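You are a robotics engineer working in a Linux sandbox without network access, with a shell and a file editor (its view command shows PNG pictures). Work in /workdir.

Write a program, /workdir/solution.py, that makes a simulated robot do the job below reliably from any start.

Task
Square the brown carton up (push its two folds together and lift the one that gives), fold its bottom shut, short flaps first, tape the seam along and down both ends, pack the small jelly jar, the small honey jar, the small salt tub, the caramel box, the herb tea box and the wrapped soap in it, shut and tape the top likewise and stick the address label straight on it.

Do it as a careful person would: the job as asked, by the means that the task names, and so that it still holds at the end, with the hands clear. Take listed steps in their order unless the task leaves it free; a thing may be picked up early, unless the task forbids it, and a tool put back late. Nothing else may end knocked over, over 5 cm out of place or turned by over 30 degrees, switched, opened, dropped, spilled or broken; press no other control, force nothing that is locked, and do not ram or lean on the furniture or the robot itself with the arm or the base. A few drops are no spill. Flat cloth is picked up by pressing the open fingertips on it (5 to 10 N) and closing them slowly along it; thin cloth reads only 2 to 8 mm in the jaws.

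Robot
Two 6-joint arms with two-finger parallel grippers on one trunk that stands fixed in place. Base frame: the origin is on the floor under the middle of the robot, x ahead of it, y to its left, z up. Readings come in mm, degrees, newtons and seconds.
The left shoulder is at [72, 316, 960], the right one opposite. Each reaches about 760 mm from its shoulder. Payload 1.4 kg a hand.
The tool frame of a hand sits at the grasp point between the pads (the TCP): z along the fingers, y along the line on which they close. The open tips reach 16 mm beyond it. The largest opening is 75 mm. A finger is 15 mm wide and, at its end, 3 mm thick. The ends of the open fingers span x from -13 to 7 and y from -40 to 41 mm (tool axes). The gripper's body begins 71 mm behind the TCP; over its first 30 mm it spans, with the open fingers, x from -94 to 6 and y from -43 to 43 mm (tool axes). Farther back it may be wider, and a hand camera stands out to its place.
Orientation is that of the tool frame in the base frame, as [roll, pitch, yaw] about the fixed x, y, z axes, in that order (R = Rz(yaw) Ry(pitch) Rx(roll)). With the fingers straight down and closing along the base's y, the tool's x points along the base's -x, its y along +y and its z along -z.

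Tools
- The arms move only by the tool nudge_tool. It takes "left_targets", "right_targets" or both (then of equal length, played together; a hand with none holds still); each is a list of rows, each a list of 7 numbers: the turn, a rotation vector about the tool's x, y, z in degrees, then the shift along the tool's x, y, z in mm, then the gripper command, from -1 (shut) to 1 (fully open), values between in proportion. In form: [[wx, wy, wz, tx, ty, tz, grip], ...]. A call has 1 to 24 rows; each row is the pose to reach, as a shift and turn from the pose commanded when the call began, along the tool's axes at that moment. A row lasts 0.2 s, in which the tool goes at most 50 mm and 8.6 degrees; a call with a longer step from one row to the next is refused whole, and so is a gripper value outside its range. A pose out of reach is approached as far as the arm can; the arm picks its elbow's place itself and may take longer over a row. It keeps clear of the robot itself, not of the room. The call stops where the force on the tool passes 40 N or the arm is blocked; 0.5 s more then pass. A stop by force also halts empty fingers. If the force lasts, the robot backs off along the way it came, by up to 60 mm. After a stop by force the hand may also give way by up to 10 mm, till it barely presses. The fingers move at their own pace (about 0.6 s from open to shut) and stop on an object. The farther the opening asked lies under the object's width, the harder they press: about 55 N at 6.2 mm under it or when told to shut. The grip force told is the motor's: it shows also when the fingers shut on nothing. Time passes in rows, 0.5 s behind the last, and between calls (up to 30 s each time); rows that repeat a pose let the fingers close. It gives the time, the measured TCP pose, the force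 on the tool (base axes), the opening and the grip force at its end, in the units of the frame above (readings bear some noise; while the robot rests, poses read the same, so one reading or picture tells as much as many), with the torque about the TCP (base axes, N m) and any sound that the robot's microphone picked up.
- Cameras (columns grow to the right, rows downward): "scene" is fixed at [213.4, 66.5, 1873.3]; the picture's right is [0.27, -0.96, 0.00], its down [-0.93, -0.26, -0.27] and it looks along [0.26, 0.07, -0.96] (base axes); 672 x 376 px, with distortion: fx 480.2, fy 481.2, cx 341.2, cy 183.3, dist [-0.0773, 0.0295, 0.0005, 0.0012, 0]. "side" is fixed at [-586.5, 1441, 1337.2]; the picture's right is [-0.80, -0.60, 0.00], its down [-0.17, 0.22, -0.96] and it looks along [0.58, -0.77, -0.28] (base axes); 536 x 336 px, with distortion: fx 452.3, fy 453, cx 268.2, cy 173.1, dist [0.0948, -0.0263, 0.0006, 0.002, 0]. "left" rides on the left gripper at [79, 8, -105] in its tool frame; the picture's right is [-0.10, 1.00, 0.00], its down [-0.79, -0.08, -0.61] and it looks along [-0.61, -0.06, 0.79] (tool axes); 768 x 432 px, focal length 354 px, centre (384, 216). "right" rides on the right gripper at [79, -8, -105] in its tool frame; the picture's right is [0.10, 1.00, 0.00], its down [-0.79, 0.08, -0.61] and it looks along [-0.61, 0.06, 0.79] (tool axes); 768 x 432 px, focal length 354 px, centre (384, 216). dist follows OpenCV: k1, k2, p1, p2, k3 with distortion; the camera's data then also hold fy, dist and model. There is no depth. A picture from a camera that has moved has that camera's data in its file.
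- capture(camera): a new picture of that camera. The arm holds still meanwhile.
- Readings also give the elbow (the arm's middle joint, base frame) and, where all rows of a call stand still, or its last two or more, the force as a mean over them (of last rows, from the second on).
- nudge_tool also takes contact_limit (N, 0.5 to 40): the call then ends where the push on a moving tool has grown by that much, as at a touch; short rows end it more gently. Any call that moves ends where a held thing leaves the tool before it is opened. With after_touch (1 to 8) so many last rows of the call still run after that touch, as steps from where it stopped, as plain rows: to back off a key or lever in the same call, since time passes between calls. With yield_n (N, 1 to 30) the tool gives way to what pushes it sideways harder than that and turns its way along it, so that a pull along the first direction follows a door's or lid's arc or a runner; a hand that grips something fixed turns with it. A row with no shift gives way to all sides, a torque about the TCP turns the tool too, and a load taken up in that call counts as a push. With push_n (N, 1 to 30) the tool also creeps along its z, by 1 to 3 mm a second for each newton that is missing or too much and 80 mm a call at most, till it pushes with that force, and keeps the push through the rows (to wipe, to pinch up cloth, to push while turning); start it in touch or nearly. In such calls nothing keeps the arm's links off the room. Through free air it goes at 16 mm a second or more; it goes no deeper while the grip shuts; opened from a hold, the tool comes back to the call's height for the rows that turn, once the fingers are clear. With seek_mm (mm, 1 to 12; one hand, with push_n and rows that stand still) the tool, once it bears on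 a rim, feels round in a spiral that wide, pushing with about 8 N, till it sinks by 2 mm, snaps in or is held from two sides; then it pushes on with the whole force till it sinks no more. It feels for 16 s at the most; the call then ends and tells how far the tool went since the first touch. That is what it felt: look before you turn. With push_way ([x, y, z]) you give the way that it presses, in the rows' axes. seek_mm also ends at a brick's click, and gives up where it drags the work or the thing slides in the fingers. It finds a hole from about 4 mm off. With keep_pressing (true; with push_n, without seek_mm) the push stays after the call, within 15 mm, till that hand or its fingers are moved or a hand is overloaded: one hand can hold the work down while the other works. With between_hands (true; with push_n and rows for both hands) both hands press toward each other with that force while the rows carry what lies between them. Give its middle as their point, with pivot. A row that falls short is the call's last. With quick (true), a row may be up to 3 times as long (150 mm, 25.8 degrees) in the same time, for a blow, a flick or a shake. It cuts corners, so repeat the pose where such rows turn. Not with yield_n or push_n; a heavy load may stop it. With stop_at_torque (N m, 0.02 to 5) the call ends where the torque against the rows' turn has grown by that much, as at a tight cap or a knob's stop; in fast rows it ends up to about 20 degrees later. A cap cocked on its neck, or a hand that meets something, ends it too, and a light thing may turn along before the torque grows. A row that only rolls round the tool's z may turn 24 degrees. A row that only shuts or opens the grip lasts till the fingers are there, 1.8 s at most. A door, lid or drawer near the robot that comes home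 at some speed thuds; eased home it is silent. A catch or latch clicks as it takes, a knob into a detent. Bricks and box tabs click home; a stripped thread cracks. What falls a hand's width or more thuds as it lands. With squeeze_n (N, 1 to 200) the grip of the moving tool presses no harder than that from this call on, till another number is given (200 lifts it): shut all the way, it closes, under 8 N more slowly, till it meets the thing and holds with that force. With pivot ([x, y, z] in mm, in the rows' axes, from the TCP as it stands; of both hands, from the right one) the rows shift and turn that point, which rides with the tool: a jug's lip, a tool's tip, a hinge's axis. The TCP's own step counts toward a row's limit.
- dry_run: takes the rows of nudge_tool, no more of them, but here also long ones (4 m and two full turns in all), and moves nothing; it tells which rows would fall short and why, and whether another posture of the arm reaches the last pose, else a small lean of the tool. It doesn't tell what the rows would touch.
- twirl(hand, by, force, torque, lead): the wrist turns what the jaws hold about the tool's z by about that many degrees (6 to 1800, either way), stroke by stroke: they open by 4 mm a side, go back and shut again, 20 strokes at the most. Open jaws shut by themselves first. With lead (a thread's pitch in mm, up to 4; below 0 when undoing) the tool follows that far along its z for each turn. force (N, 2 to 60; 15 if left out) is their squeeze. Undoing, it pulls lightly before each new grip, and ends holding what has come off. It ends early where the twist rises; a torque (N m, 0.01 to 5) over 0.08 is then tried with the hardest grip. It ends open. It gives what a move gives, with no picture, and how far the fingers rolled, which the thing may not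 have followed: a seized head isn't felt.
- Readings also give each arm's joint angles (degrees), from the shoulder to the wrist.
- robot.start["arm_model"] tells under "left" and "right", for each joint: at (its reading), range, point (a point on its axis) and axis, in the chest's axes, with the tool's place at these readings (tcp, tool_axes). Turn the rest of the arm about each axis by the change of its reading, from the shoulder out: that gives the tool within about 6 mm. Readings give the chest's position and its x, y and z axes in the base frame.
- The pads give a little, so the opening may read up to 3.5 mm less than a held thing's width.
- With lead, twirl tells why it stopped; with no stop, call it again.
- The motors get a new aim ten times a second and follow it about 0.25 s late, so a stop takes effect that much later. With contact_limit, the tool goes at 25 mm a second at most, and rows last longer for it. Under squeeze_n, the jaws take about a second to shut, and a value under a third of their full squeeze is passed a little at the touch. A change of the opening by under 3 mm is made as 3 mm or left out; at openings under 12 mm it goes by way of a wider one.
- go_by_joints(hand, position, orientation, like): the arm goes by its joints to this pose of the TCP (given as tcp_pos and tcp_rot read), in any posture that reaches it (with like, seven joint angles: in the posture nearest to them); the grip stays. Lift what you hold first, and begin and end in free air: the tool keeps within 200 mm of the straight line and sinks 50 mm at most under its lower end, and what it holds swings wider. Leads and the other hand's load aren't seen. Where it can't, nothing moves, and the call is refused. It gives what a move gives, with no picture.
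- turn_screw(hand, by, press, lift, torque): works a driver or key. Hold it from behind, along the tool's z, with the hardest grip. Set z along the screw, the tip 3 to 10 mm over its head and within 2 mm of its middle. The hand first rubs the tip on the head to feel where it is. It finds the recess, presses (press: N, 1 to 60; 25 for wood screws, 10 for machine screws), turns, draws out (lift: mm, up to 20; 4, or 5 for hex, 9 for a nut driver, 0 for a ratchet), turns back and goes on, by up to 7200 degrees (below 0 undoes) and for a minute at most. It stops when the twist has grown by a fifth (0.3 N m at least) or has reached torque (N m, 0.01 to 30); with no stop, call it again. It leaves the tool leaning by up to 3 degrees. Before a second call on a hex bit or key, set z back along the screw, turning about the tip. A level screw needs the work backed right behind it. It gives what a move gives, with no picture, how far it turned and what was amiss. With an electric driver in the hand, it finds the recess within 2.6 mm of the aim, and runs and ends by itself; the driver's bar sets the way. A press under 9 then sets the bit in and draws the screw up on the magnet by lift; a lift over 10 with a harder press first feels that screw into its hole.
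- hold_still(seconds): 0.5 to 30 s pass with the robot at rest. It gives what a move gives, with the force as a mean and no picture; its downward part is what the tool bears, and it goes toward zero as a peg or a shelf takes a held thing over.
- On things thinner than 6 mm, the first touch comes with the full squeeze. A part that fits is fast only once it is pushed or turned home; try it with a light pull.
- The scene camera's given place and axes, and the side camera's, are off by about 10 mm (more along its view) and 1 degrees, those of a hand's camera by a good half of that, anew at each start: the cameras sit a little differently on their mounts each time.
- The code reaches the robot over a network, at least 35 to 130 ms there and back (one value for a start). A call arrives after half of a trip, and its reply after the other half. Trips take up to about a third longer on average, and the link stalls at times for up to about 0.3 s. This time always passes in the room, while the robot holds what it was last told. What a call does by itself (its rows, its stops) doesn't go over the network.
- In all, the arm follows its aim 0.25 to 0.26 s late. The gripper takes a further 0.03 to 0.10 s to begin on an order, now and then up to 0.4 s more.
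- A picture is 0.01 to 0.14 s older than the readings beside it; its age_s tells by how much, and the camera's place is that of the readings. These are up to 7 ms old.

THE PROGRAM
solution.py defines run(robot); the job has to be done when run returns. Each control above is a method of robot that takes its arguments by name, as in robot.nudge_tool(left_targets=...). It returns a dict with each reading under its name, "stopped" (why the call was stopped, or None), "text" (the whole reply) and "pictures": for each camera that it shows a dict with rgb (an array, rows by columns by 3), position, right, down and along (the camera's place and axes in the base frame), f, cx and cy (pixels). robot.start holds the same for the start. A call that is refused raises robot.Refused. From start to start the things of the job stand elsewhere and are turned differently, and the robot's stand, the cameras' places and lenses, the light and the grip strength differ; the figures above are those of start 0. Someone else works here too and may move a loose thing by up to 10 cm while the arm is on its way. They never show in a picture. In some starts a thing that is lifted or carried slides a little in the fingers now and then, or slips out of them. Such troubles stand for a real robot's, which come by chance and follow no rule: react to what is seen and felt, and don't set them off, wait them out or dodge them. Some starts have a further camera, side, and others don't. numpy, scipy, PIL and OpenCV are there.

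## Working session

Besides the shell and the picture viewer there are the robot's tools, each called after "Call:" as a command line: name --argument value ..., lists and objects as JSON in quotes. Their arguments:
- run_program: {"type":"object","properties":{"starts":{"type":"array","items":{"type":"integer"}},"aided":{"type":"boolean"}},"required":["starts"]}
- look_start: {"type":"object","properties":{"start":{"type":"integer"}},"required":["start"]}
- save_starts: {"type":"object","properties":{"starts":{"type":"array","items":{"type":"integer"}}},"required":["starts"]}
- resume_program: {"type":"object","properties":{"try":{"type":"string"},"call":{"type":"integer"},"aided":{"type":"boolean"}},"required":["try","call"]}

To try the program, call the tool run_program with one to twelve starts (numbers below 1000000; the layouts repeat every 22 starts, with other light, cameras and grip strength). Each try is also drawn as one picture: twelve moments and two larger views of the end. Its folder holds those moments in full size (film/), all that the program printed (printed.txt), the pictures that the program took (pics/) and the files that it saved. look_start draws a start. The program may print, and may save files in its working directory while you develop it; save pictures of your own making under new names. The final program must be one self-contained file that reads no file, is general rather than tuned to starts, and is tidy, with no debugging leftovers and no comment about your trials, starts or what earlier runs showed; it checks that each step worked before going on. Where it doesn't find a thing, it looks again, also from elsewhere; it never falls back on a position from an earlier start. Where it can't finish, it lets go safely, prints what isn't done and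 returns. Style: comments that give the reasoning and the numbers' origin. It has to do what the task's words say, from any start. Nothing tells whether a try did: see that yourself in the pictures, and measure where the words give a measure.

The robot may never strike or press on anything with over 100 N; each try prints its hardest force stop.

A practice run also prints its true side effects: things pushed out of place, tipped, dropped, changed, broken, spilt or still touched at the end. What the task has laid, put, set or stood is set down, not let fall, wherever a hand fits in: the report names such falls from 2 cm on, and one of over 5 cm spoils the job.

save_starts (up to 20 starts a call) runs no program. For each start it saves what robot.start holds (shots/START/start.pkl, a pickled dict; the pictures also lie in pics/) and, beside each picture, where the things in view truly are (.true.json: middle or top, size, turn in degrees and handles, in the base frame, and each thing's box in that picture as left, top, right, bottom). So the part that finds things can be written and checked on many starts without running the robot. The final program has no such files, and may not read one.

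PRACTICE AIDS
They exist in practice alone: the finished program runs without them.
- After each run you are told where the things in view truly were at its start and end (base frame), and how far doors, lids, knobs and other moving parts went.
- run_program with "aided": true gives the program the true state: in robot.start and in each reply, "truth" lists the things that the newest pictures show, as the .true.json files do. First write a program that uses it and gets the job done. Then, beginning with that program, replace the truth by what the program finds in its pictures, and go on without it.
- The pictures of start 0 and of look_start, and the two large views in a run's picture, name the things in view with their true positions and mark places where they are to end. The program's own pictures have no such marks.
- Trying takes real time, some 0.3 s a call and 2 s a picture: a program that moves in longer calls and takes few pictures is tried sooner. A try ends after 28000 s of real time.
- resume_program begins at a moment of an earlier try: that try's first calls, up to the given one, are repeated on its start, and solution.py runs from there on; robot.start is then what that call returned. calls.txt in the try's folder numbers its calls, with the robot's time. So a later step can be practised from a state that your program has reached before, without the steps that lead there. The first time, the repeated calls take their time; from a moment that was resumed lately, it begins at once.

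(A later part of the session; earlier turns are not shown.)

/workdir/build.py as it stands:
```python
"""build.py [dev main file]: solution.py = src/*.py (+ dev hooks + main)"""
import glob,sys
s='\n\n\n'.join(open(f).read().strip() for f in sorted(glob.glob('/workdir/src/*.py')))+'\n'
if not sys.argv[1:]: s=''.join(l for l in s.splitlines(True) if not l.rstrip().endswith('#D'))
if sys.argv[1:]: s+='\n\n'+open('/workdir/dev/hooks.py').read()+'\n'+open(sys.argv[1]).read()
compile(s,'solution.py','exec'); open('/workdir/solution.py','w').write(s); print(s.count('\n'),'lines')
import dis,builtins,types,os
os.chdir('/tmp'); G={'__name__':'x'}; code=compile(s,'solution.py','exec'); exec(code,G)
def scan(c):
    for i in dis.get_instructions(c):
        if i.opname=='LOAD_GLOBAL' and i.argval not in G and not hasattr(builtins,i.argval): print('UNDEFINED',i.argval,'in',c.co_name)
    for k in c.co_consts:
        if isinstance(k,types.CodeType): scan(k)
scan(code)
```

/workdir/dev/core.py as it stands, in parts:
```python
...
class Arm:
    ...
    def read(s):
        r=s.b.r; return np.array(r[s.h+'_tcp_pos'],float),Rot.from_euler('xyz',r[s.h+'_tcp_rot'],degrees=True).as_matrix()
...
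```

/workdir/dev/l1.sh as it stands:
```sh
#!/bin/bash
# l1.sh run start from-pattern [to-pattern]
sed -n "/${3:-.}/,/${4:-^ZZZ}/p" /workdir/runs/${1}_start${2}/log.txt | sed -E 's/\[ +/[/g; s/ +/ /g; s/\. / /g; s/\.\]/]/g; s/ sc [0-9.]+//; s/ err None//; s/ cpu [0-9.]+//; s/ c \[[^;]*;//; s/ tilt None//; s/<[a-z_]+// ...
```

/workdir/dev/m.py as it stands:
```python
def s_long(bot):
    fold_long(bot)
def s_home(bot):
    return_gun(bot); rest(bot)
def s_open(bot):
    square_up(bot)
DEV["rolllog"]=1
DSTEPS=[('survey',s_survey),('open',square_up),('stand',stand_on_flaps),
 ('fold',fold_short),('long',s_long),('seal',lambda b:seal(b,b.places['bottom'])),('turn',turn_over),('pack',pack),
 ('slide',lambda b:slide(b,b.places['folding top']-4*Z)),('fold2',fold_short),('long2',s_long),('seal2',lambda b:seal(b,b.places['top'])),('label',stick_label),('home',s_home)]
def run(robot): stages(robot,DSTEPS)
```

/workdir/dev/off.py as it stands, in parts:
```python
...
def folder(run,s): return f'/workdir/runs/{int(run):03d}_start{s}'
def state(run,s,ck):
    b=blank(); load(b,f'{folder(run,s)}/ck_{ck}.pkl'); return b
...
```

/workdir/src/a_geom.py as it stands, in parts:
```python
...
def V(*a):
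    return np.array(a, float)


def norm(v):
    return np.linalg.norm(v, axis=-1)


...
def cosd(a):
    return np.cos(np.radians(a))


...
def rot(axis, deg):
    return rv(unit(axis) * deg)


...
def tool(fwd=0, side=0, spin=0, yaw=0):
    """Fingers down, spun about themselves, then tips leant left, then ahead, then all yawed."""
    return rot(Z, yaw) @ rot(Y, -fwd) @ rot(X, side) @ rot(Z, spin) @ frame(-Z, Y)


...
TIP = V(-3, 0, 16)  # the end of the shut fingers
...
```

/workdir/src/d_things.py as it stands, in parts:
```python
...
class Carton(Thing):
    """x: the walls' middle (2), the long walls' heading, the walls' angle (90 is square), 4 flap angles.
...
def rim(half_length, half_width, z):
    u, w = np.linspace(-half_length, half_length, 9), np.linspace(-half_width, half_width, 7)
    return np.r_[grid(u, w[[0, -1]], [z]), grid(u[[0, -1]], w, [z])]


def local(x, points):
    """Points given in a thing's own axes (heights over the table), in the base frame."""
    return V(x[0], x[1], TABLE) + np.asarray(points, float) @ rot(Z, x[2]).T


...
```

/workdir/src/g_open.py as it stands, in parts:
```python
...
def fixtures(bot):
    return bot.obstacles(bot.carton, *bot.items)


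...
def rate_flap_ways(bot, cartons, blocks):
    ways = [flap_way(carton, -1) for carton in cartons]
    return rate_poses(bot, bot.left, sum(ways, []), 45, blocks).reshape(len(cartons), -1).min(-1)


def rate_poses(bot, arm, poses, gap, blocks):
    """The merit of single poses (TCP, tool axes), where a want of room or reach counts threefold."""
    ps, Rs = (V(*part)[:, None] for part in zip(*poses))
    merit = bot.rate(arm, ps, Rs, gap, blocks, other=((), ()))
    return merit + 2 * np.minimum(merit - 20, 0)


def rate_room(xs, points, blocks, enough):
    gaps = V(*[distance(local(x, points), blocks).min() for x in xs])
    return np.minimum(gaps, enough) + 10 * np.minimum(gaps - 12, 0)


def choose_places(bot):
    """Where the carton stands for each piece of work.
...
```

```bash
cd /workdir; export OMP_NUM_THREADS=1; cat > /tmp/a.py <<'EOF'
exec(open('/workdir/dev/off.py').read())
for s,xs in ((73,V((465,-65,-98),(480,-11,-101))),(72,V((435,-125,-106),(441,-89,-109))),(79,V((495,-35,-90),(435,-125,-106)))):
  bot=state(114,s,'open'); choose_places(bot)
  l=[l for l in open(folder(114,s)+'/log.txt') if l.startswith('places')][0]
  bot.gun.x=np.array(re.findall(r'\[(.*?)\]',l)[6].split(),float); print(l,bot.edge)
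  L, R, blocks = bot.left, bot.right, fixtures(bot)
  T=[rate_room(xs, np.r_[rim(185, 127, 10), rim(140, 90, 10)], blocks[1:], 25), - 0.06 * norm((xs - V(470, -70, -98)) * V(1, 1, 3)),
   - np.maximum(0, bot.edge + 70 + 185 * abs(cosd(xs[:, 2])) - xs[:, 0])]
  taller = blocks + [(middle + Z * 20, *shape) for middle, *shape in bot.label.blocks()]
  for arm, A, at, gap in ((L, tool(5, -35), (-205, 0, 25), 0), (R, tool(5), (205, 0, 25), 0),(R, tool(25, -10), (10, 0, 142), 0), (R, tool(22, 35), (-70, 0, 125), 75)):
    poses = [(local(x, at + rot(Z, 90) @ A @ -TIP), rot(Z, x[2] + 90) @ A) for x in xs]
    T.append(rate_poses(bot, arm, poses, gap, taller))
  tubes = [Carton((*local(x, -75 * X)[:2], x[2] + 3, 90, 0, 0, 0, 0), 'lying') for x in xs]
  T.append(1.5 * rate_flap_ways(bot, tubes, blocks)); T=np.array(T).T
  for i in np.argsort(-T.sum(1))[:14]: print(xs[i],T[i].round(),T[i].sum().round())
EOF
python3 /tmp/a.py
```

```text
places [465. -65. -98.] [480. -45. -32.] [480. -35. -28.] [500. -55. -32.] [500. -55. -32.] [480.  -5. -36.] [ 603. -357.   62.] [ 644.7 -312.7   46.9]
 381.3056124342454
[ 480.  -11. -101.] [17. -4. -7. 35. 35. 35. 35. 32.] 178.0
[465. -65. -98.] [ 13.  -0. -12.  35.  35.  35.  35.  35.] 176.0
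places [ 435. -125. -106.] [480. -45. -32.] [470. -45. -32.] [500. -55. -32.] [500. -55. -32.] [440.   5. -32.] [ 548. -392.   54.] [ 560.  -392.9   33.9]
 295.39917688106436
[ 441.  -89. -109.] [24. -3. -0. 35. 35. 35. 35. 38.] 199.0
[ 435. -125. -106.] [17. -4. -0. 35. 35. 35. 35. 38.] 190.0
places [495. -35. -90.] [480. -45. -32.] [450. -35. -32.] [500. -55. -32.] [490. -55. -32.] [450.   5. -32.] [ 542. -431.   51.] [ 541.7 -416.8   45.8]
 308.5500332314619
[ 435. -125. -106.] [25. -4. -0. 35. 35. 35. 35. 35.] 195.0
[495. -35. -90.] [25. -3. -0. 28. 35. 35. 35. 39.] 193.0
```

```bash
cd /workdir; dev/l1.sh 114 71 'CKPT fold2' 'CKPT seal2' | cut -c1-165 | grep -v TRUE | sed -n '1,48p'
```

```text
CKPT fold2 call 575 t 742
#576 go | r [553 -195 941] e[-2 1 -1] f[0.9 0.1 -0.8] g0
 saw carton [435 -112 -38 91 2 10 -0 3] moved 8 sup 0.87/129 cin [442, -115, 728] yaw 141.0; rb=90 bt=-2 ft=-1 lt=1 rt=9 bw=92 lw=88 rw=88
#579 fold_far | r [546 -197 885] e[-2 2 -2] f[1.7 0 -2.2] g0
#580 fold_far | r [534 -190 879] e[-2 -1 -7] f[-2.6 0.2 2.4] g0 | l [331 -88 881] e[0 0 0] f[0.2 -0.5 -0.2] g3
#581 fold_far | r [523 -182 882] e[-1 -2 -4] f[-4.1 1.1 2.1] g0 | l [332 -87 880] e[1 1 -1] f[1.4 -1.1 -0.6] g3
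#582 fold_far | r [513 -174 878] e[0 -4 -4] f[-5.6 1.6 3.8] g0 | l [332 -86 880] e[1 1 -1] f[2 -1.4 -0.8] g3
#583 fold_far | r [503 -166 875] e[0 -5 0] f[-5.3 2.4 3.8] g0 | l [332 -86 880] e[1 1 -1] f[3.1 -1.8 -0.8] g3
#584 fold_far | r [498 -155 873] e[4 -2 7] f[-4.3 3.3 1.2] g0 | l [332 -86 880] e[1 1 -1] f[2.9 -2.4 -0.7] g3
 ! 585 right hand : row 1 (row 1: the arm would meet the other arm; short by 19.0 mm and 2.0 degrees)
#585 fold_far | r [491 -147 869] e[0 0 0] f[-2.7 3.3 -1.4] g0 | l [332 -89 881] e[0 0 0] f[2.7 -2.8 -0.2] g3
 ! 586 right hand : row 1 (row 1: the arm would meet the other arm; short by 23.0 mm and 2.0 degrees)
#586 fold_far | r [491 -146 869] e[0 0 0] f[-2.6 3.3 -1.5] g0 | l [333 -88 881] e[0 0 0] f[1.7 -1.8 -0.2] g3
 ! 587 right hand : row 1 (row 1: the arm would meet the other arm; short by 24.0 mm and 2.0 degrees)
#587 fold_far | r [489 -145 866] e[0 0 0] f[-2.3 2.9 -1.7] g0 CLEAR0 | l [332 -88 881] e[0 0 0] f[1.1 -1.1 -0.2] g3
 ! 588 right hand : row 1 (row 1: the arm would meet the other arm; short by 29.0 mm and 2.0 degrees)
#588 fold_far | r [489 -145 866] e[0 0 0] f[-1.8 2.9 -2.1] g0 CLEAR-1 | l [332 -88 880] e[0 0 0] f[0.8 -0.5 0.1] g3
 ! 589 right hand : row 1 (row 1: the arm would meet the other arm; short by 34.0 mm and 3.0 degrees)
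#589 fold_far | r [489 -145 866] e[0 0 0] f[-1.7 2.9 -2.2] g0 CLEAR1 | l [331 -88 881] e[0 0 0] f[0.2 -0.1 0.1] g3
#590 press_down | r [496 -149 870] e[6 -3 4] f[-1 0.9 -0.8] g0
#591 press_down | r [496 -148 870] e[7 -3 4] f[-3.3 1.5 -0.1] g0
#592 press_down | r [494 -146 869] e[5 -1 3] f[-5.7 1.5 1.4] g0
#593 press_down | r [490 -144 868] e[1 1 2] f[-5.6 1.4 0.9] g0
 ! 594 right hand : row 1 (row 1: the arm would meet the other arm; short by 4.0 mm and 1.0 degrees)
#594 fold_far | r [488 -143 866] e[0 0 0] f[-0.4 1.6 -2.4] g0 CLEAR0 | l [331 -88 881] e[0 0 0] f[0 -0.2 -0.1] g3
#595 go | r [556 -197 941] e[2 -1 -1] f[0.4 0.3 -0.5] g0
 anchored [-0.7 0.3 0 -1.4 -0.2 -0.9] 761
 saw carton [434 -112 -37 90 6 12 2 4] moved 3 sup 0.82/122 cin [442, -115, 728] yaw 142.0; rb=90 bt=-2 ft=-1 lt=28 rt=9 bw=92 lw=88
#599 fold_far | r [548 -199 886] e[0 -1 -1] f[2.4 0.4 -2.7] g0
#600 fold_far | r [526 -188 872] e[-9 0 -14] f[-2.6 -0.1 3.6] g0 | l [332 -87 881] e[1 0 0] f[0.4 -0.9 -0.3] g3
#601 fold_far | r [513 -175 879] e[-10 4 -6] f[-0.9 0 1.6] g0 | l [332 -87 880] e[1 1 0] f[1.3 -1 -0.4] g3
#602 fold_far | r [510 -169 879] e[-1 1 -3] f[-1.5 -0.3 2.6] g0 | l [331 -87 881] e[0 1 0] f[-0.2 -0.4 -0.2] g3
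#603 fold_far | r [505 -165 878] e[4 -3 3] f[-1.6 0.3 2.5] g0 | l [331 -87 881] e[1 1 0] f[-0.1 -0.2 -0.3] g3
#604 fold_far | r [498 -157 871] e[7 -3 5] f[-2.7 0.8 2.9] g0 | l [331 -88 880] e[1 0 0] f[0.5 -0.4 -0 ] g3
#605 fold_far | r [490 -150 863] e[6 -1 6] f[-3.1 1.1 0.6] g0 | l [332 -87 880] e[2 1 0] f[1.4 -1.1 -0.4] g3
#606 fold_far | r [485 -146 853] e[5 0 6] f[-1.7 1.2 -2.9] g0 | l [332 -87 880] e[2 1 -1] f[1.4 -1.1 -0.4] g3
#607 fold_far | r [476 -142 835] e[0 1 0] f[-0.9 0.7 -3.4] g0 | l [332 -87 880] e[2 1 0] f[1 -0.7 -0.3] g3
#608 fold_far | r [476 -142 825] e[0 1 1] f[-0.2 0.3 -4.4] g0 CLEAR3 | l [331 -88 881] e[1 0 0] f[0.9 -0.1 -0.1] g3
#609 fold_far | r [477 -144 812] e[1 -1 0] f[0.6 0.1 -4.8] g0 | l [331 -87 880] e[1 1 -1] f[-0.2 -0 -0.3] g3 CLEAR3
#610 fold_far | r [534 -191 872] e[-3 -3 1] f[2.1 0.3 -2.3] g0 | l [331 -88 881] e[0 0 0] f[-0.1 0.2 0.1] g3
#611 fold_short | l [330 -88 881] e[0 0 0] f[-0 0.1 0.1] g38
#612 lift | l [332 -88 928] e[1 0 -3] f[0.6 0.6 1.6] g38
 glance [435 -108 -38 90 59 10 4 1] moved 4 sup 0.66/288 cin [442, -115, 728] yaw 141.0; lb=90 bt=-2 ft=-1 lt=53 rt=1 bw=92 lw=88 rw=88
#616 go | r [535 -187 856] e[-1 -1 1] f[2 0.3 -2.4] g0
#617 go | l [364 13 919] e[0 -1 -3] f[0.2 0.1 1.4] g75
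 anchored [0.8 0.5 0.2 -0.4 0.4 -0 ] 780
#619 bend_near | l [368 10 878] e[-1 0 0] f[0.5 -0.1 -2.5] g75 | r [537 -186 814] e[1 1 3] f[1.7 0.6 -3.7] g0
#620 bend_near | l [383 0 877] e[3 -2 -1] f[1.3 -0.6 0.2] g75 | r [538 -184 815] e[2 2 4] f[0.7 1.5 -6 ] g0
```

```bash
cd /workdir; sed -n '1,/^def twist_left/p' src/h_fold.py
```

```text
# =====================================================================================
# Folding the four flaps that are on top. The empty carton slides at under 1 N, so one hand
# always takes up what the other pushes. Flaps spring back to about 0.6 of how far they went,
# which is why each is held until the next one lies over it.
# =====================================================================================
TORQUE = {'a': 0.27, 'n': 0.4}  # N m that bend a short and a long flap


def crease(carton, key):
    """The middle of a flap's crease, the way out of the carton there, and the way along the crease."""
    middle, half, axes = carton.panels(carton.x)[0][FLAPS.index(key)]
    run, up, out = axes.T
    return middle + up * half[1] - out * CARD / 2, out, run


def on_flap(carton, key, angle, radius, over=4, along=0):
    hinge, out, run = crease(carton, key)
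    return hinge + radius * (Z * cosd(angle) - out * sind(angle)) + over * (out * cosd(angle) + Z * sind(angle)) + along * run


def slope(out, R):
    """How far the hand's outline leans over a flap that it pushes inward, from the vertical."""
    roots = grid((-80, 2), (-26, 26), [-66]) @ R.T
    return np.degrees(np.arctan2(-roots @ out, roots[:, 2]).max())


def plough(carton, key, R, angle, along=0):
    """The fingertip's place and push with which the hand's outline holds a flap's edge at this angle."""
    out = crease(carton, key)[1]
    lean = max(slope(out, R), angle)
    radius = FLAP * cosd(lean - angle) if lean > angle else FLAP - 17
    return (on_flap(carton, key, angle, FLAP, along=along) - 17 * (Z * cosd(lean) - out * sind(lean)),
            -(out * cosd(lean) + Z * sind(lean)) * TORQUE[key[0]] * 1000 / radius)


def astride(carton, lean, twist=0):
    """Tool axes that close across the left long flap, which is bent in by `twist`, with the tips leant ahead."""
    _, out, run = crease(carton, 'n+')
    return frame((out * sind(twist) - Z * cosd(twist)) * cosd(lean) + run * sind(lean), out * cosd(twist) + Z * sind(twist))


def inner_tip(gap):
    return TIP - Y * (max(gap, 4) / 2 + 1.5)


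def lift(bot, *arms, height=90):
    plans = {}
    for arm in arms:
        p, R = arm.aim
        plans[arm] = arm.plan([(p + Z * height, arm.reaching(R, p + Z * height), None, 0 * X)], step=30)
    bot.play(plans)


def pusher(arm, carton, key, along, tilt, az, camera):
    """Tool axes, given against the seam's heading, for a push from over this flap's edge to where it lies flat."""
    return arm.reaching(leaning(tilt, carton.x[2] + az, carton.x[2] + camera), on_flap(carton, key, 0, 95, 22, along),
                        on_flap(carton, key, 90, 57, 0, along), point=TIP)


def press_down(bot, heights):
    """The hands bear on harder until their points, which are aimed lower, are down: {arm: (point, height)}.

    Tells whether they are, give or take the 7 mm by which an arm's place is in doubt, and have card under them.
    """
    for _ in range(4):
        if any(arm.at(point)[2] > height for arm, (point, height) in heights.items()):
            bot.play({arm: arm.steer((None,) * 4, point) for arm, (point, _) in heights.items()})
    return all(arm.at(point)[2] <= height + 7 and arm.felt(point)[2] < -least
               for (arm, (point, height)), least in zip(heights.items(), (2, 0)))


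def far_pusher(bot):
    return pusher(bot.right, bot.carton, 'a+', 0, 40, 55, -96)


def splay(bot, angle):
    """Both hands lean the long flaps out by this angle, of which a quarter stays. Their pushes cancel."""
    carton, keys = bot.carton, dict(zip(bot.arms, ('n+', 'n-')))
    hover(bot, carton, lambda: {arm: (on_flap(carton, key, 0, 110, -24), pusher(arm, carton, key, 0, 20, 55 * arm.side, 180), -1, TIP)
                                for arm, key in keys.items()})
    bot.move_both(*[(on_flap(carton, key, 0, 60, -24),) for key in keys.values()], point=TIP, step=20)
    for part, push in ((0, 1), (0.5, 3), (1, 4), (1, 4)):
        bot.play({arm: arm.steer((on_flap(carton, key, -angle * part, 60, -4), None, None, crease(carton, key)[1] * push), most=8)
                  for arm, key in keys.items()})
    st(bot)  #D
    bot.move_both(*[(on_flap(carton, key, 0, 60, -15), None, None, 0 * X) for key in keys.values()], point=TIP, rows=3)
    lift(bot, *bot.arms)
    st(bot)  #D


def fold_far(bot):
    """The right hand ploughs the far flap in while the left one holds the near flap.

    The flap's corner would jam on a long flap unless the walls are square, so the finger takes the far wall along
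    sideways till they are. In the empty carton the flap is overbent, so that it rests low enough to keep them so.
    It also jams on a long flap that leans in by 3 degrees, which the pictures don't show: then these are leant out.
    """
    L, R, carton = bot.left, bot.right, bot.carton
    deepest = 118 if carton.state == 'on flaps' else 104
    for lean in (0, 0, 16, 0, 24, 0):
        if lean:
            let_go(bot, L)
            splay(bot, lean)
            seize_flap(bot, L)
        hover(bot, carton, lambda: {R: (on_flap(carton, 'a+', 0, 120, 35), far_pusher(bot), -1, TIP)})
        A, (x, y, az, skew), ways = R.aim[1], carton.x[:4], []
        bot.move(R, plough(carton, 'a+', A, -12)[0] + Z * 3, A, point=TIP, step=25)
        for angle in np.linspace(0, deepest, 10):
            turn = (skew - 90) * min(1, angle / 50)  # of the long walls, about the near wall
            carton.x[:4] = *(V(x, y, 0) + (toward(az + turn) - toward(az)) * LONG / 2)[:2], az + turn, skew - turn
            place, push = plough(carton, 'a+', A, angle)
            ways.append((place, None, None, push * min(0.8, 0.3 + angle / 30)))
        down = bot.creep(R, ways, jam=28, answer=lambda push: L.plan([(None, None, None, -0.7 * push * LEVEL)], rows=1)) \
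            and press_down(bot, {R: (TIP, carton.top[2] - 6)})
        # Straight up first: a finger that has slipped over the flap's edge would hook it.
        bot.play({R: R.plan([(R.at(TIP) * LEVEL + Z * (carton.top[2] + height), None, None, 0 * X) for height in (30, 75)]
                            + [(hook(carton, A)[0] + Z * 60,)], TIP, rows=2), L: L.plan([(None, None, None, 0 * X)], rows=3)})
        if down:
            return carton.expect(far=0.6 * deepest - 8)
    raise Failed('the far flap did not fold')


def hook(carton, R):
    """The right fingertip's place and push as a backstop over the far crease."""
    hinge, out, _ = crease(carton, 'a+')
    lean = slope(out, R)
    return hinge + 3 * out + 2 * Z - 20 * (Z * cosd(lean) - out * sind(lean)), -3 * (out + Z * np.tan(np.radians(lean)))


def heel(gap):
    """The corner with which the left hand's inner finger, leaning, bears on the near flap."""
    return inner_tip(gap) + 7 * X


def sweep_end(carton):
    """The left hand's pose 15 mm beyond the farthest that it reaches in folding."""
    (hinge, out, run), R = crease(carton, 'a-'), astride(carton, 15)
    return hinge - out * 57 + run * 14 + Z * 46 - R @ inner_tip(75), R


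def bend_near(bot):
    """The left hand stands astride the left long flap and sweeps the near flap down with its inner finger.

    The hand is nearly upright, because one that leans into its push ducks and jams. The right hand is the backstop.
    """
    L, R, carton = bot.left, bot.right, bot.carton
    hinge, out, run = crease(carton, 'a-')
    hinge, tip, A = hinge + 14 * run, inner_tip(75), far_pusher(bot)
    stop, hold = hook(carton, A)
    bot.go(R, stop + Z * 45, A, -1, point=TIP)
    bot.go(L, hinge + out * 20 + Z * 100, astride(carton, 15), 1, point=tip)
    bot.play({L: L.plan([(hinge + out * 14 + Z * 56,)], tip, rows=3), R: R.plan([(stop, None, None, 0.2 * hold)], TIP, rows=3)})
    # Inward and up from the crease (mm), push inward and down (N):
    steps = ((0, 56, 2, 0), (14, 55, 3.3, 0), (30, 51, 3.5, .8), (42, 44, 3.3, 1.8), (50, 33, 3, 3), (55, 20, 2, 4),
             (57, 8, 1, 4.6), (57, 1, 0, 4.8))
    bot.creep(L, [(hinge - out * d + Z * h, None, None, -out * level - Z * down) for d, h, level, down in steps], tip,
              answer=lambda push: R.plan([(None, None, None, hold * np.clip(-push @ out / 3.3, 0.2, 1.5))], TIP, rows=1))
    press_down(bot, {L: (tip, hinge[2] + 7)})
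    st(bot)  #D
    bot.play({L: L.plan([(hinge - out * 52 + Z * 27, None, None, 0 * X), (hinge - out * 34 + Z * 52,)], tip, rows=2),
              R: R.plan([(stop + Z * 30, None, None, 0 * X), (on_flap(carton, 'a+', 40, 55, 6),)], TIP, rows=2)})
    carton.expect(near=50)


def on_near(carton, angle, across):
    """The heel's place on the near flap: so near the crease that the palm stays behind the end of the long flap."""
    return on_flap(carton, 'a-', angle, 31, along=across)


def press_short(bot):
    """Presses both bent short flaps flat, and tells whether they lie so. A fingertip doesn't slide on the card,
    it drags the carton along: hence each follows its flap's arc.
    """
    L, R, carton = bot.left, bot.right, bot.carton
    bot.move(L, on_near(carton, 10, 40) + Z * 10, astride(carton, 46), opening(60), point=heel(60))
    glance(bot, None, L, R)
    hinge, out, _ = crease(carton, 'a-')
    bot.play({L: L.plan([(on_near(carton, 35, 47), astride(carton, 46, 4), opening(52))], heel(52), rows=2),
              R: R.plan([(on_flap(carton, 'a+', 45, 54, 6),)], TIP, rows=2)})
    for angle in (57, 70, 81, 90, 97, 97):
        push = -(out * cosd(angle) + Z * sind(angle)) * min(7.5, (angle - 50) / 5.5)
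        bot.play({L: L.steer((on_near(carton, angle, 47), None, None, push), heel(52)),
                  R: R.steer((on_flap(carton, 'a+', angle, 54), None, None, -4.5 * Z * (angle > 70)))})
    down = press_down(bot, {L: (heel(52), hinge[2] + 4), R: (TIP, hinge[2] + 3)})
    st(bot)  #D
    return down


HELD = 48  # the left long flap's angle in the hand; from there on it keeps the short flaps under the right one


def twist_left(bot):
```

```bash
cd /workdir; python3 build.py dev/m.py; rm -rf src_115; cp -r src src_115
```

```text
3120 lines
```

Call:
run_program --starts '[106,107,88,89,90,91,96,98,99,100,103,104]' --aided true

```text
start 106: the program ran to its end; ended at 1193 s after 867 calls; force stops 0; side effects: none; picture: runs/115_start106/film.png
truly, at the start (base frame, mm): brown carton middle [401.0, -1.0, 722.0], turned -63.0 degrees; small jelly jar middle [445.0, 200.0, 751.0], turned -51.0 degrees; brown carton inside top [361.0, -22.0, 798.0], turned -63.0 degrees; small honey jar middle [308.0, 252.0, 751.0], turned -37.0 degrees; small salt tub middle [325.0, 332.0, 750.0], turned -88.0 degrees; caramel box middle [330.0, -249.0, 750.0], turned -175.0 degrees; herb tea box middle [310.0, -385.0, 752.0], turned -171.0 degrees; wrapped soap middle [309.0, -497.0, 737.0], turned 147.0 degrees; address label middle [524.0, 322.0, 795.0], turned -61.0 degrees; brown carton back bottom flap middle [391.0, -175.0, 731.0], turned to 0.0 degrees (shut 90.0, open 0.0); brown carton back wall middle [470.0, -134.0, 731.0], turned to 178.0 degrees (shut 90.0, open 0.0); brown carton front bottom flap middle [322.0, -42.0, 722.0], turned to 0.0 degrees (shut 90.0, open 0.0); brown carton left bottom flap middle [309.0, -9.0, 728.0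], turned to 0.0 degrees (shut 90.0, open 0.0); brown carton left wall middle [385.0, 30.0, 728.0], turned to 2.0 degrees (shut 90.0, open 0.0); brown carton back top flap middle [549.0, -94.0, 731.0], turned to 0.0 degrees (shut 90.0, open 0.0); brown carton front top flap middle [480.0, 39.0, 722.0], turned to 0.0 degrees (shut 90.0, open 0.0)
truly, at the end (base frame, mm): brown carton middle [436.0, -137.0, 772.0], turned 144.0 degrees; small jelly jar middle [570.0, -92.0, 758.0], turned -64.0 degrees; brown carton inside top [481.0, -76.0, 728.0], turned 144.0 degrees; small honey jar middle [457.0, -5.0, 758.0], turned -156.0 degrees; small salt tub middle [512.0, -37.0, 753.0], turned -176.0 degrees; caramel box middle [406.0, -64.0, 757.0], turned -126.0 degrees; herb tea box middle [518.0, -149.0, 759.0], turned -127.0 degrees; wrapped soap middle [466.0, -104.0, 740.0], turned 143.0 degrees; address label middle [500.0, -48.0, 825.0], turned -127.0 degrees; brown carton front top flap middle [458.0, -107.0, 823.0], turned to 90.3 degrees (shut 90.0, open 0.0); label feeder middle [547.0, 335.0, 757.0], turned -61.0 degrees; brown carton right top flap middle [421.0, -30.0, 819.0], turned to 90.0 degrees (shut 90.0, open 0.0); brown carton left top flap middle [539.0, -119.0, 819.0], turned to 90.0 degrees (shut 90.0, open 0.0); brown carton front bottom flap middle [458.0, -107.0, 722.0], turned to 90.0 degrees (shut 90.0, open 0.0); brown carton right wall middle [389.0, -8.0, 772.0], turned to 88.7 degrees (shut 90.0, open 0.0); red tape gun middle [543.0, -466.0, 749.0], turned 40.0 degrees
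truly, parts that move: brown carton back bottom flap turns from 90 (shut) to 0 (open) degrees: 0 at the start, -1.2 to 90.3 on the way, 90 at the end; brown carton back wall turns from 90 (shut) to 0 (open) degrees: 178 at the start, 45 to 178 on the way, 91.3 at the end; brown carton front bottom flap turns from 90 (shut) to 0 (open) degrees: 0 at the start, -0.1 to 90.3 on the way, 90 at the end; brown carton left bottom flap turns from 90 (shut) to 0 (open) degrees: 0 at the start, -4.5 to 102.9 on the way, 89.7 at the end; brown carton left wall turns from 90 (shut) to 0 (open) degrees: 2 at the start, 2 to 135 on the way, 88.7 at the end; brown carton back top flap turns from 90 (shut) to 0 (open) degrees: 0 at the start, -2.7 to 90.3 on the way, 90.3 at the end; brown carton front top flap turns from 90 (shut) to 0 (open) degrees: 0 at the start, -1.8 to 90.3 on the way, 90.3 at the end; brown carton right bottom flap turns from 90 (shut) to 0 (open) degrees: -0 at the start, -0 to 116.5 on the way, 89.7 at the end
DONE 1193

start 107: the program ran to its end; ended at 1016 s after 801 calls; force stops 0; side effects: none; picture: runs/115_start107/film.png
truly, at the start (base frame, mm): brown carton middle [435.0, 75.0, 722.0], turned -90.0 degrees; small jelly jar middle [362.0, 387.0, 751.0], turned 56.0 degrees; brown carton inside top [390.0, 75.0, 798.0], turned -90.0 degrees; small honey jar middle [395.0, 480.0, 751.0], turned 140.0 degrees; small salt tub middle [480.0, 237.0, 750.0], turned -178.0 degrees; caramel box middle [290.0, -399.0, 750.0], turned 2.0 degrees; herb tea box middle [350.0, -337.0, 752.0], turned -87.0 degrees; wrapped soap middle [277.0, -161.0, 737.0], turned -93.0 degrees; address label middle [505.0, 335.0, 795.0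], turned -90.0 degrees; brown carton back bottom flap middle [346.0, -75.0, 731.0], turned to 0.0 degrees (shut 90.0, open 0.0); brown carton back wall middle [435.0, -75.0, 731.0], turned to 178.0 degrees (shut 90.0, open 0.0); brown carton left bottom flap middle [350.0, 110.0, 728.0], turned to 0.0 degrees (shut 90.0, open 0.0); brown carton front bottom flap middle [346.0, 75.0, 722.0], turned to 0.0 degrees (shut 90.0, open 0.0); brown carton left wall middle [435.0, 110.0, 728.0], turned to 2.0 degrees (shut 90.0, open 0.0); brown carton back top flap middle [524.0, -75.0, 731.0], turned to 0.0 degrees (shut 90.0, open 0.0); label feeder middle [531.0, 335.0, 757.0], turned -90.0 degrees
truly, at the end (base frame, mm): brown carton middle [461.0, -118.0, 772.0], turned 148.0 degrees; small jelly jar middle [593.0, -59.0, 758.0], turned -88.0 degrees; brown carton inside top [502.0, -53.0, 728.0], turned 148.0 degrees; small honey jar middle [464.0, 18.0, 758.0], turned 53.0 degrees; small salt tub middle [531.0, -13.0, 753.0], turned 69.0 degrees; caramel box middle [420.0, -52.0, 757.0], turned 149.0 degrees; address label middle [515.0, -22.0, 825.0], turned -121.0 degrees; label feeder middle [531.0, 335.0, 757.0], turned -90.0 degrees; brown carton front top flap middle [481.0, -86.0, 823.0], turned to 90.3 degrees (shut 90.0, open 0.0); red tape gun middle [538.0, -355.0, 749.0], turned 49.0 degrees; brown carton right top flap middle [438.0, -13.0, 819.0], turned to 90.0 degrees (shut 90.0, open 0.0); brown carton right wall middle [406.0, 7.0, 772.0], turned to 88.6 degrees (shut 90.0, open 0.0); brown carton front bottom flap middle [481.0, -86.0, 722.0], turned to 90.0 degrees (shut 90.0, open 0.0); brown carton left top flap middle [562.0, -92.0, 819.0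], turned to 90.0 degrees (shut 90.0, open 0.0)
truly, parts that move: brown carton back bottom flap turns from 90 (shut) to 0 (open) degrees: 0 at the start, -1.5 to 90.3 on the way, 90 at the end; brown carton back wall turns from 90 (shut) to 0 (open) degrees: 178 at the start, 45 to 178 on the way, 91.4 at the end; brown carton left bottom flap turns from 90 (shut) to 0 (open) degrees: 0 at the start, -3.3 to 101.1 on the way, 89.7 at the end; brown carton front bottom flap turns from 90 (shut) to 0 (open) degrees: 0 at the start, -2.8 to 90.3 on the way, 90 at the end; brown carton left wall turns from 90 (shut) to 0 (open) degrees: 2 at the start, 2 to 135 on the way, 88.6 at the end; brown carton back top flap turns from 90 (shut) to 0 (open) degrees: 0 at the start, -2 to 90.3 on the way, 90.3 at the end; brown carton right bottom flap turns from 90 (shut) to 0 (open) degrees: -0 at the start, -0 to 120 on the way, 89.7 at the end; brown carton right wall turns from 90 (shut) to 0 (open) degrees: 2 at the start, 2 to 135 on the way, 88.6 at the end
DONE 1016

start 88: the program ran to its end; ended at 1065 s after 844 calls; force stops 0; side effects: none; picture: runs/115_start88/film.png
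truly, at the start (base frame, mm): brown carton middle [485.0, 175.0, 722.0], turned -90.0 degrees; small jelly jar middle [340.0, 425.0, 751.0], turned -107.0 degrees; brown carton inside top [440.0, 175.0, 798.0], turned -90.0 degrees; small honey jar middle [504.0, 555.0, 751.0], turned -140.0 degrees; small salt tub middle [410.0, 564.0, 750.0], turned 30.0 degrees; caramel box middle [331.0, -255.0, 750.0], turned 83.0 degrees; herb tea box middle [400.0, -237.0, 752.0], turned -87.0 degrees; wrapped soap middle [400.0, -404.0, 737.0], turned -46.0 degrees; address label middle [555.0, 435.0, 795.0], turned -90.0 degrees; brown carton left bottom flap middle [400.0, 210.0, 728.0], turned to 0.0 degrees (shut 90.0, open 0.0); brown carton back bottom flap middle [396.0, 25.0, 731.0], turned to 0.0 degrees (shut 90.0, open 0.0); brown carton front bottom flap middle [396.0, 175.0, 722.0], turned to 0.0 degrees (shut 90.0, open 0.0); brown carton left wall middle [485.0, 210.0, 728.0], turned to 2.0 degrees (shut 90.0, open 0.0); brown carton back wall middle [485.0, 25.0, 731.0], turned to 178.0 degrees (shut 90.0, open 0.0); brown carton left top flap middle [570.0, 210.0, 728.0], turned to 0.0 degrees (shut 90.0, open 0.0); label feeder middle [581.0, 435.0, 757.0], turned -90.0 degrees
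truly, at the end (base frame, mm): brown carton middle [428.0, -85.0, 772.0], turned 149.0 degrees; small jelly jar middle [560.0, -20.0, 758.0], turned 132.0 degrees; brown carton inside top [468.0, -19.0, 728.0], turned 149.0 degrees; small honey jar middle [442.0, 42.0, 758.0], turned -38.0 degrees; small salt tub middle [500.0, 18.0, 753.0], turned -48.0 degrees; caramel box middle [400.0, -13.0, 757.0], turned 153.0 degrees; herb tea box middle [511.0, -89.0, 759.0], turned -31.0 degrees; wrapped soap middle [464.0, -46.0, 742.0], turned -31.0 degrees; address label middle [490.0, 9.0, 825.0], turned -120.0 degrees; brown carton front top flap middle [448.0, -52.0, 823.0], turned to 90.3 degrees (shut 90.0, open 0.0); brown carton right wall middle [372.0, 39.0, 772.0], turned to 89.9 degrees (shut 90.0, open 0.0); brown carton right top flap middle [405.0, 19.0, 819.0], turned to 90.0 degrees (shut 90.0, open 0.0); label feeder middle [581.0, 435.0, 757.0], turned -90.0 degrees; brown carton left top flap middle [531.0, -58.0, 819.0], turned to 90.0 degrees (shut 90.0, open 0.0); brown carton back top flap middle [488.0, 14.0, 823.0], turned to 90.3 degrees (shut 90.0, open 0.0); brown carton front bottom flap middle [448.0, -52.0, 722.0], turned to 90.0 degrees (shut 90.0, open 0.0)
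truly, parts that move: brown carton left bottom flap turns from 90 (shut) to 0 (open) degrees: 0 at the start, -4.4 to 98 on the way, 89.7 at the end; brown carton back bottom flap turns from 90 (shut) to 0 (open) degrees: 0 at the start, -1.4 to 90.3 on the way, 90 at the end; brown carton front bottom flap turns from 90 (shut) to 0 (open) degrees: 0 at the start, 0 to 90.3 on the way, 90 at the end; brown carton left wall turns from 90 (shut) to 0 (open) degrees: 2 at the start, 2 to 135 on the way, 89.9 at the end; brown carton back wall turns from 90 (shut) to 0 (open) degrees: 178 at the start, 45 to 178 on the way, 90.1 at the end; brown carton left top flap turns from 90 (shut) to 0 (open) degrees: 0 at the start, 0 to 105.2 on the way, 90 at the end; brown carton right bottom flap turns from 90 (shut) to 0 (open) degrees: -0 at the start, -0 to 114.4 on the way, 89.7 at the end; brown carton right wall turns from 90 (shut) to 0 (open) degrees: 2 at the start, 2 to 135 on the way, 89.9 at the end
DONE 1064

start 89: the program ran to its end; ended at 1045 s after 824 calls; force stops 0; side effects: none; picture: runs/115_start89/film.png
truly, at the start (base frame, mm): brown carton middle [539.0, -40.0, 722.0], turned -100.0 degrees; small jelly jar middle [438.0, 242.0, 751.0], turned -137.0 degrees; brown carton inside top [495.0, -32.0, 798.0], turned -100.0 degrees; small honey jar middle [545.0, 364.0, 751.0], turned -42.0 degrees; small salt tub middle [525.0, 496.0, 750.0], turned 70.0 degrees; caramel box middle [377.0, -52.0, 750.0], turned -107.0 degrees; herb tea box middle [419.0, -373.0, 752.0], turned -89.0 degrees; wrapped soap middle [419.0, -461.0, 737.0], turned -116.0 degrees; address label middle [659.0, 353.0, 795.0], turned -99.0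 degrees; brown carton left bottom flap middle [461.0, 9.0, 728.0], turned to 0.0 degrees (shut 90.0, open 0.0); brown carton front bottom flap middle [452.0, -25.0, 722.0], turned to 0.0 degrees (shut 90.0, open 0.0); brown carton left wall middle [545.0, -5.0, 728.0], turned to 2.0 degrees (shut 90.0, open 0.0); brown carton left top flap middle [629.0, -20.0, 728.0], turned to 0.0 degrees (shut 90.0, open 0.0); brown carton right bottom flap middle [425.0, -208.0, 724.0], turned to -0.0 degrees (shut 90.0, open 0.0); brown carton back bottom flap middle [427.0, -173.0, 731.0], turned to 0.0 degrees (shut 90.0, open 0.0); brown carton front top flap middle [627.0, -55.0, 722.0], turned to 0.0 degrees (shut 90.0, open 0.0)
truly, at the end (base frame, mm): brown carton middle [460.0, -120.0, 772.0], turned 148.0 degrees; small jelly jar middle [589.0, -57.0, 758.0], turned 101.0 degrees; brown carton inside top [501.0, -55.0, 728.0], turned 148.0 degrees; small honey jar middle [468.0, 19.0, 758.0], turned -129.0 degrees; small salt tub middle [527.0, -13.0, 753.0], turned -56.0 degrees; caramel box middle [417.0, -54.0, 757.0], turned 51.0 degrees; herb tea box middle [532.0, -119.0, 759.0], turned -36.0 degrees; wrapped soap middle [487.0, -77.0, 740.0], turned 149.0 degrees; address label middle [521.0, -27.0, 825.0], turned -122.0 degrees; brown carton front top flap middle [480.0, -88.0, 823.0], turned to 90.3 degrees (shut 90.0, open 0.0); brown carton right top flap middle [438.0, -15.0, 819.0], turned to 90.0 degrees (shut 90.0, open 0.0); brown carton right wall middle [405.0, 5.0, 772.0], turned to 88.8 degrees (shut 90.0, open 0.0); brown carton front bottom flap middle [480.0, -88.0, 722.0], turned to 90.0 degrees (shut 90.0, open 0.0); brown carton left top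 flap middle [562.0, -94.0, 819.0], turned to 90.0 degrees (shut 90.0, open 0.0)
truly, parts that move: brown carton left bottom flap turns from 90 (shut) to 0 (open) degrees: 0 at the start, -3.3 to 99.9 on the way, 89.7 at the end; brown carton front bottom flap turns from 90 (shut) to 0 (open) degrees: 0 at the start, 0 to 90.3 on the way, 90 at the end; brown carton left wall turns from 90 (shut) to 0 (open) degrees: 2 at the start, 2 to 135 on the way, 88.8 at the end; brown carton left top flap turns from 90 (shut) to 0 (open) degrees: 0 at the start, 0 to 104.3 on the way, 90 at the end; brown carton right bottom flap turns from 90 (shut) to 0 (open) degrees: -0 at the start, -0 to 116.1 on the way, 89.7 at the end; brown carton back bottom flap turns from 90 (shut) to 0 (open) degrees: 0 at the start, 0 to 90.3 on the way, 90 at the end; brown carton front top flap turns from 90 (shut) to 0 (open) degrees: 0 at the start, -1.9 to 90.3 on the way, 90.3 at the end; brown carton right wall turns from 90 (shut) to 0 (open) degrees: 2 at the start, 2 to 135 on the way, 88.8 at the end
DONE 1045

start 90: the program ran to its end; ended at 677 s after 496 calls; force stops 0; side effects: none; picture: runs/115_start90/film.png
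truly, at the start (base frame, mm): brown carton middle [505.0, 40.0, 722.0], turned -76.0 degrees; small jelly jar middle [498.0, 254.0, 751.0], turned -110.0 degrees; brown carton inside top [462.0, 29.0, 798.0], turned -76.0 degrees; small honey jar middle [543.0, 456.0, 751.0], turned -111.0 degrees; small salt tub middle [417.0, 254.0, 750.0], turned -90.0 degrees; caramel box middle [398.0, -213.0, 750.0], turned 176.0 degrees; herb tea box middle [437.0, -357.0, 752.0], turned 25.0 degrees; wrapped soap middle [412.0, -453.0, 737.0], turned -157.0 degrees; address label middle [698.0, 325.0, 795.0], turned -122.0 degrees; brown carton back bottom flap middle [456.0, -127.0, 731.0], turned to 0.0 degrees (shut 90.0, open 0.0); brown carton front bottom flap middle [419.0, 18.0, 722.0], turned to 0.0 degrees (shut 90.0, open 0.0); brown carton right bottom flap middle [469.0, -160.0, 724.0], turned to -0.0 degrees (shut 90.0, open 0.0); brown carton left bottom flap middle [414.0, 53.0, 728.0], turned to 0.0 degrees (shut 90.0, open 0.0); brown carton back wall middle [542.0, -105.0, 731.0], turned to 178.0 degrees (shut 90.0, open 0.0); brown carton right wall middle [551.0, -139.0, 724.0], turned to 2.0 degrees (shut 90.0, open 0.0); brown carton left wall middle [496.0, 74.0, 728.0], turned to 2.0 degrees (shut 90.0, open 0.0)
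truly, at the end (base frame, mm): brown carton middle [431.0, -64.0, 772.0], turned 143.0 degrees; small jelly jar middle [562.0, -17.0, 758.0], turned 94.0 degrees; brown carton inside top [477.0, -3.0, 728.0], turned 143.0 degrees; small honey jar middle [450.0, 63.0, 758.0], turned 2.0 degrees; small salt tub middle [510.0, 30.0, 755.0], turned -123.0 degrees; caramel box middle [422.0, -560.0, 750.0], turned 175.0 degrees; herb tea box middle [437.0, -357.0, 752.0], turned 25.0 degrees; wrapped soap middle [412.0, -453.0, 737.0], turned -157.0 degrees; address label middle [698.0, 325.0, 795.0], turned -122.0 degrees; brown carton right top flap middle [386.0, 66.0, 857.0], turned to 1.3 degrees (shut 90.0, open 0.0); brown carton front top flap middle [430.0, -65.0, 861.0], turned to -1.3 degrees (shut 90.0, open 0.0); brown carton right wall middle [386.0, 66.0, 772.0], turned to 87.5 degrees (shut 90.0, open 0.0); brown carton back top flap middle [518.0, 61.0, 861.0], turned to 0.8 degrees (shut 90.0, open 0.0); brown carton left top flap middle [563.0, -69.0, 857.0], turned to 1.1 degrees (shut 90.0, open 0.0); brown carton right bottom flap middle [417.0, 44.0, 726.0], turned to 89.9 degrees (shut 90.0, open 0.0); brown carton back wall middle [519.0, 62.0, 772.0], turned to 92.5 degrees (shut 90.0, open 0.0)
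truly, parts that move: brown carton back bottom flap turns from 90 (shut) to 0 (open) degrees: 0 at the start, -1.5 to 90.3 on the way, 90.2 at the end; brown carton front bottom flap turns from 90 (shut) to 0 (open) degrees: 0 at the start, -1.5 to 90.3 on the way, 90.2 at the end; brown carton right bottom flap turns from 90 (shut) to 0 (open) degrees: -0 at the start, -0 to 119 on the way, 89.9 at the end; brown carton left bottom flap turns from 90 (shut) to 0 (open) degrees: 0 at the start, -4.6 to 103.5 on the way, 89.9 at the end; brown carton back wall turns from 90 (shut) to 0 (open) degrees: 178 at the start, 45 to 178 on the way, 92.5 at the end; brown carton right wall turns from 90 (shut) to 0 (open) degrees: 2 at the start, 2 to 135 on the way, 87.5 at the end; brown carton left wall turns from 90 (shut) to 0 (open) degrees: 2 at the start, 2 to 135 on the way, 87.5 at the end; brown carton right top flap turns from 90 (shut) to 0 (open) degrees: -0 at the start, -0 to 1.3 on the way, 1.3 at the end
FAILED pack Failed('the right hand cannot reach [ 857. -217.  835.]')

start 91: the program ran to its end; ended at 1014 s after 793 calls; force stops 1, the hardest at 40 N; side effects: none; picture: runs/115_start91/film.png
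truly, at the start (base frame, mm): brown carton middle [364.0, 57.0, 722.0], turned -78.0 degrees; small jelly jar middle [370.0, 397.0, 751.0], turned -86.0 degrees; brown carton inside top [320.0, 47.0, 798.0], turned -78.0 degrees; small honey jar middle [318.0, 270.0, 751.0], turned -157.0 degrees; small salt tub middle [610.0, 221.0, 750.0], turned 178.0 degrees; caramel box middle [320.0, -263.0, 750.0], turned -111.0 degrees; herb tea box middle [301.0, -369.0, 752.0], turned -13.0 degrees; wrapped soap middle [303.0, -492.0, 737.0], turned 139.0 degrees; address label middle [503.0, 386.0, 795.0], turned -78.0 degrees; brown carton back bottom flap middle [309.0, -109.0, 731.0], turned to 0.0 degrees (shut 90.0, open 0.0); brown carton back wall middle [396.0, -90.0, 731.0], turned to 178.0 degrees (shut 90.0, open 0.0); brown carton front bottom flap middle [277.0, 38.0, 722.0], turned to 0.0 degrees (shut 90.0, open 0.0); brown carton back top flap middle [483.0, -71.0, 731.0], turned to 0.0 degrees (shut 90.0, open 0.0); brown carton left wall middle [356.0, 91.0, 728.0], turned to 2.0 degrees (shut 90.0, open 0.0); brown carton left bottom flap middle [273.0, 73.0, 728.0], turned to 0.0 degrees (shut 90.0, open 0.0); brown carton left top flap middle [439.0, 109.0, 728.0], turned to 0.0 degrees (shut 90.0, open 0.0)
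truly, at the end (base frame, mm): brown carton middle [466.0, -115.0, 772.0], turned 150.0 degrees; small jelly jar middle [586.0, -50.0, 758.0], turned 130.0 degrees; brown carton inside top [504.0, -48.0, 728.0], turned 150.0 degrees; small honey jar middle [474.0, 23.0, 758.0], turned 97.0 degrees; small salt tub middle [532.0, -7.0, 753.0], turned 73.0 degrees; caramel box middle [428.0, -48.0, 757.0], turned -120.0 degrees; herb tea box middle [542.0, -120.0, 759.0], turned 60.0 degrees; wrapped soap middle [489.0, -73.0, 740.0], turned 150.0 degrees; address label middle [518.0, -18.0, 825.0], turned -121.0 degrees; label feeder middle [529.0, 391.0, 757.0], turned -78.0 degrees; red tape gun middle [527.0, -335.0, 749.0], turned 53.0 degrees; brown carton front top flap middle [485.0, -82.0, 823.0], turned to 90.3 degrees (shut 90.0, open 0.0); brown carton right top flap middle [440.0, -10.0, 819.0], turned to 90.0 degrees (shut 90.0, open 0.0); brown carton right wall middle [406.0, 8.0, 772.0], turned to 88.7 degrees (shut 90.0, open 0.0); brown carton front bottom flap middle [485.0, -82.0, 722.0], turned to 90.0 degrees (shut 90.0, open 0.0); brown carton left top flap middle [566.0, -85.0, 819.0], turned to 90.0 degrees (shut 90.0, open 0.0)
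truly, parts that move: brown carton back bottom flap turns from 90 (shut) to 0 (open) degrees: 0 at the start, -0.1 to 90.3 on the way, 90 at the end; brown carton back wall turns from 90 (shut) to 0 (open) degrees: 178 at the start, 45.6 to 178 on the way, 91.3 at the end; brown carton front bottom flap turns from 90 (shut) to 0 (open) degrees: 0 at the start, 0 to 90.3 on the way, 90 at the end; brown carton back top flap turns from 90 (shut) to 0 (open) degrees: 0 at the start, -2.5 to 90.3 on the way, 90.3 at the end; brown carton left wall turns from 90 (shut) to 0 (open) degrees: 2 at the start, 2 to 134.4 on the way, 88.7 at the end; brown carton left bottom flap turns from 90 (shut) to 0 (open) degrees: 0 at the start, -3.8 to 114.8 on the way, 89.7 at the end; brown carton left top flap turns from 90 (shut) to 0 (open) degrees: 0 at the start, 0 to 103.4 on the way, 90 at the end; brown carton right bottom flap turns from 90 (shut) to 0 (open) degrees: -0 at the start, -0 to 113.6 on the way, 89.8 at the end
DONE 1014

start 96: the program ran to its end; ended at 1049 s after 838 calls; force stops 0; side effects: none; picture: runs/115_start96/film.png
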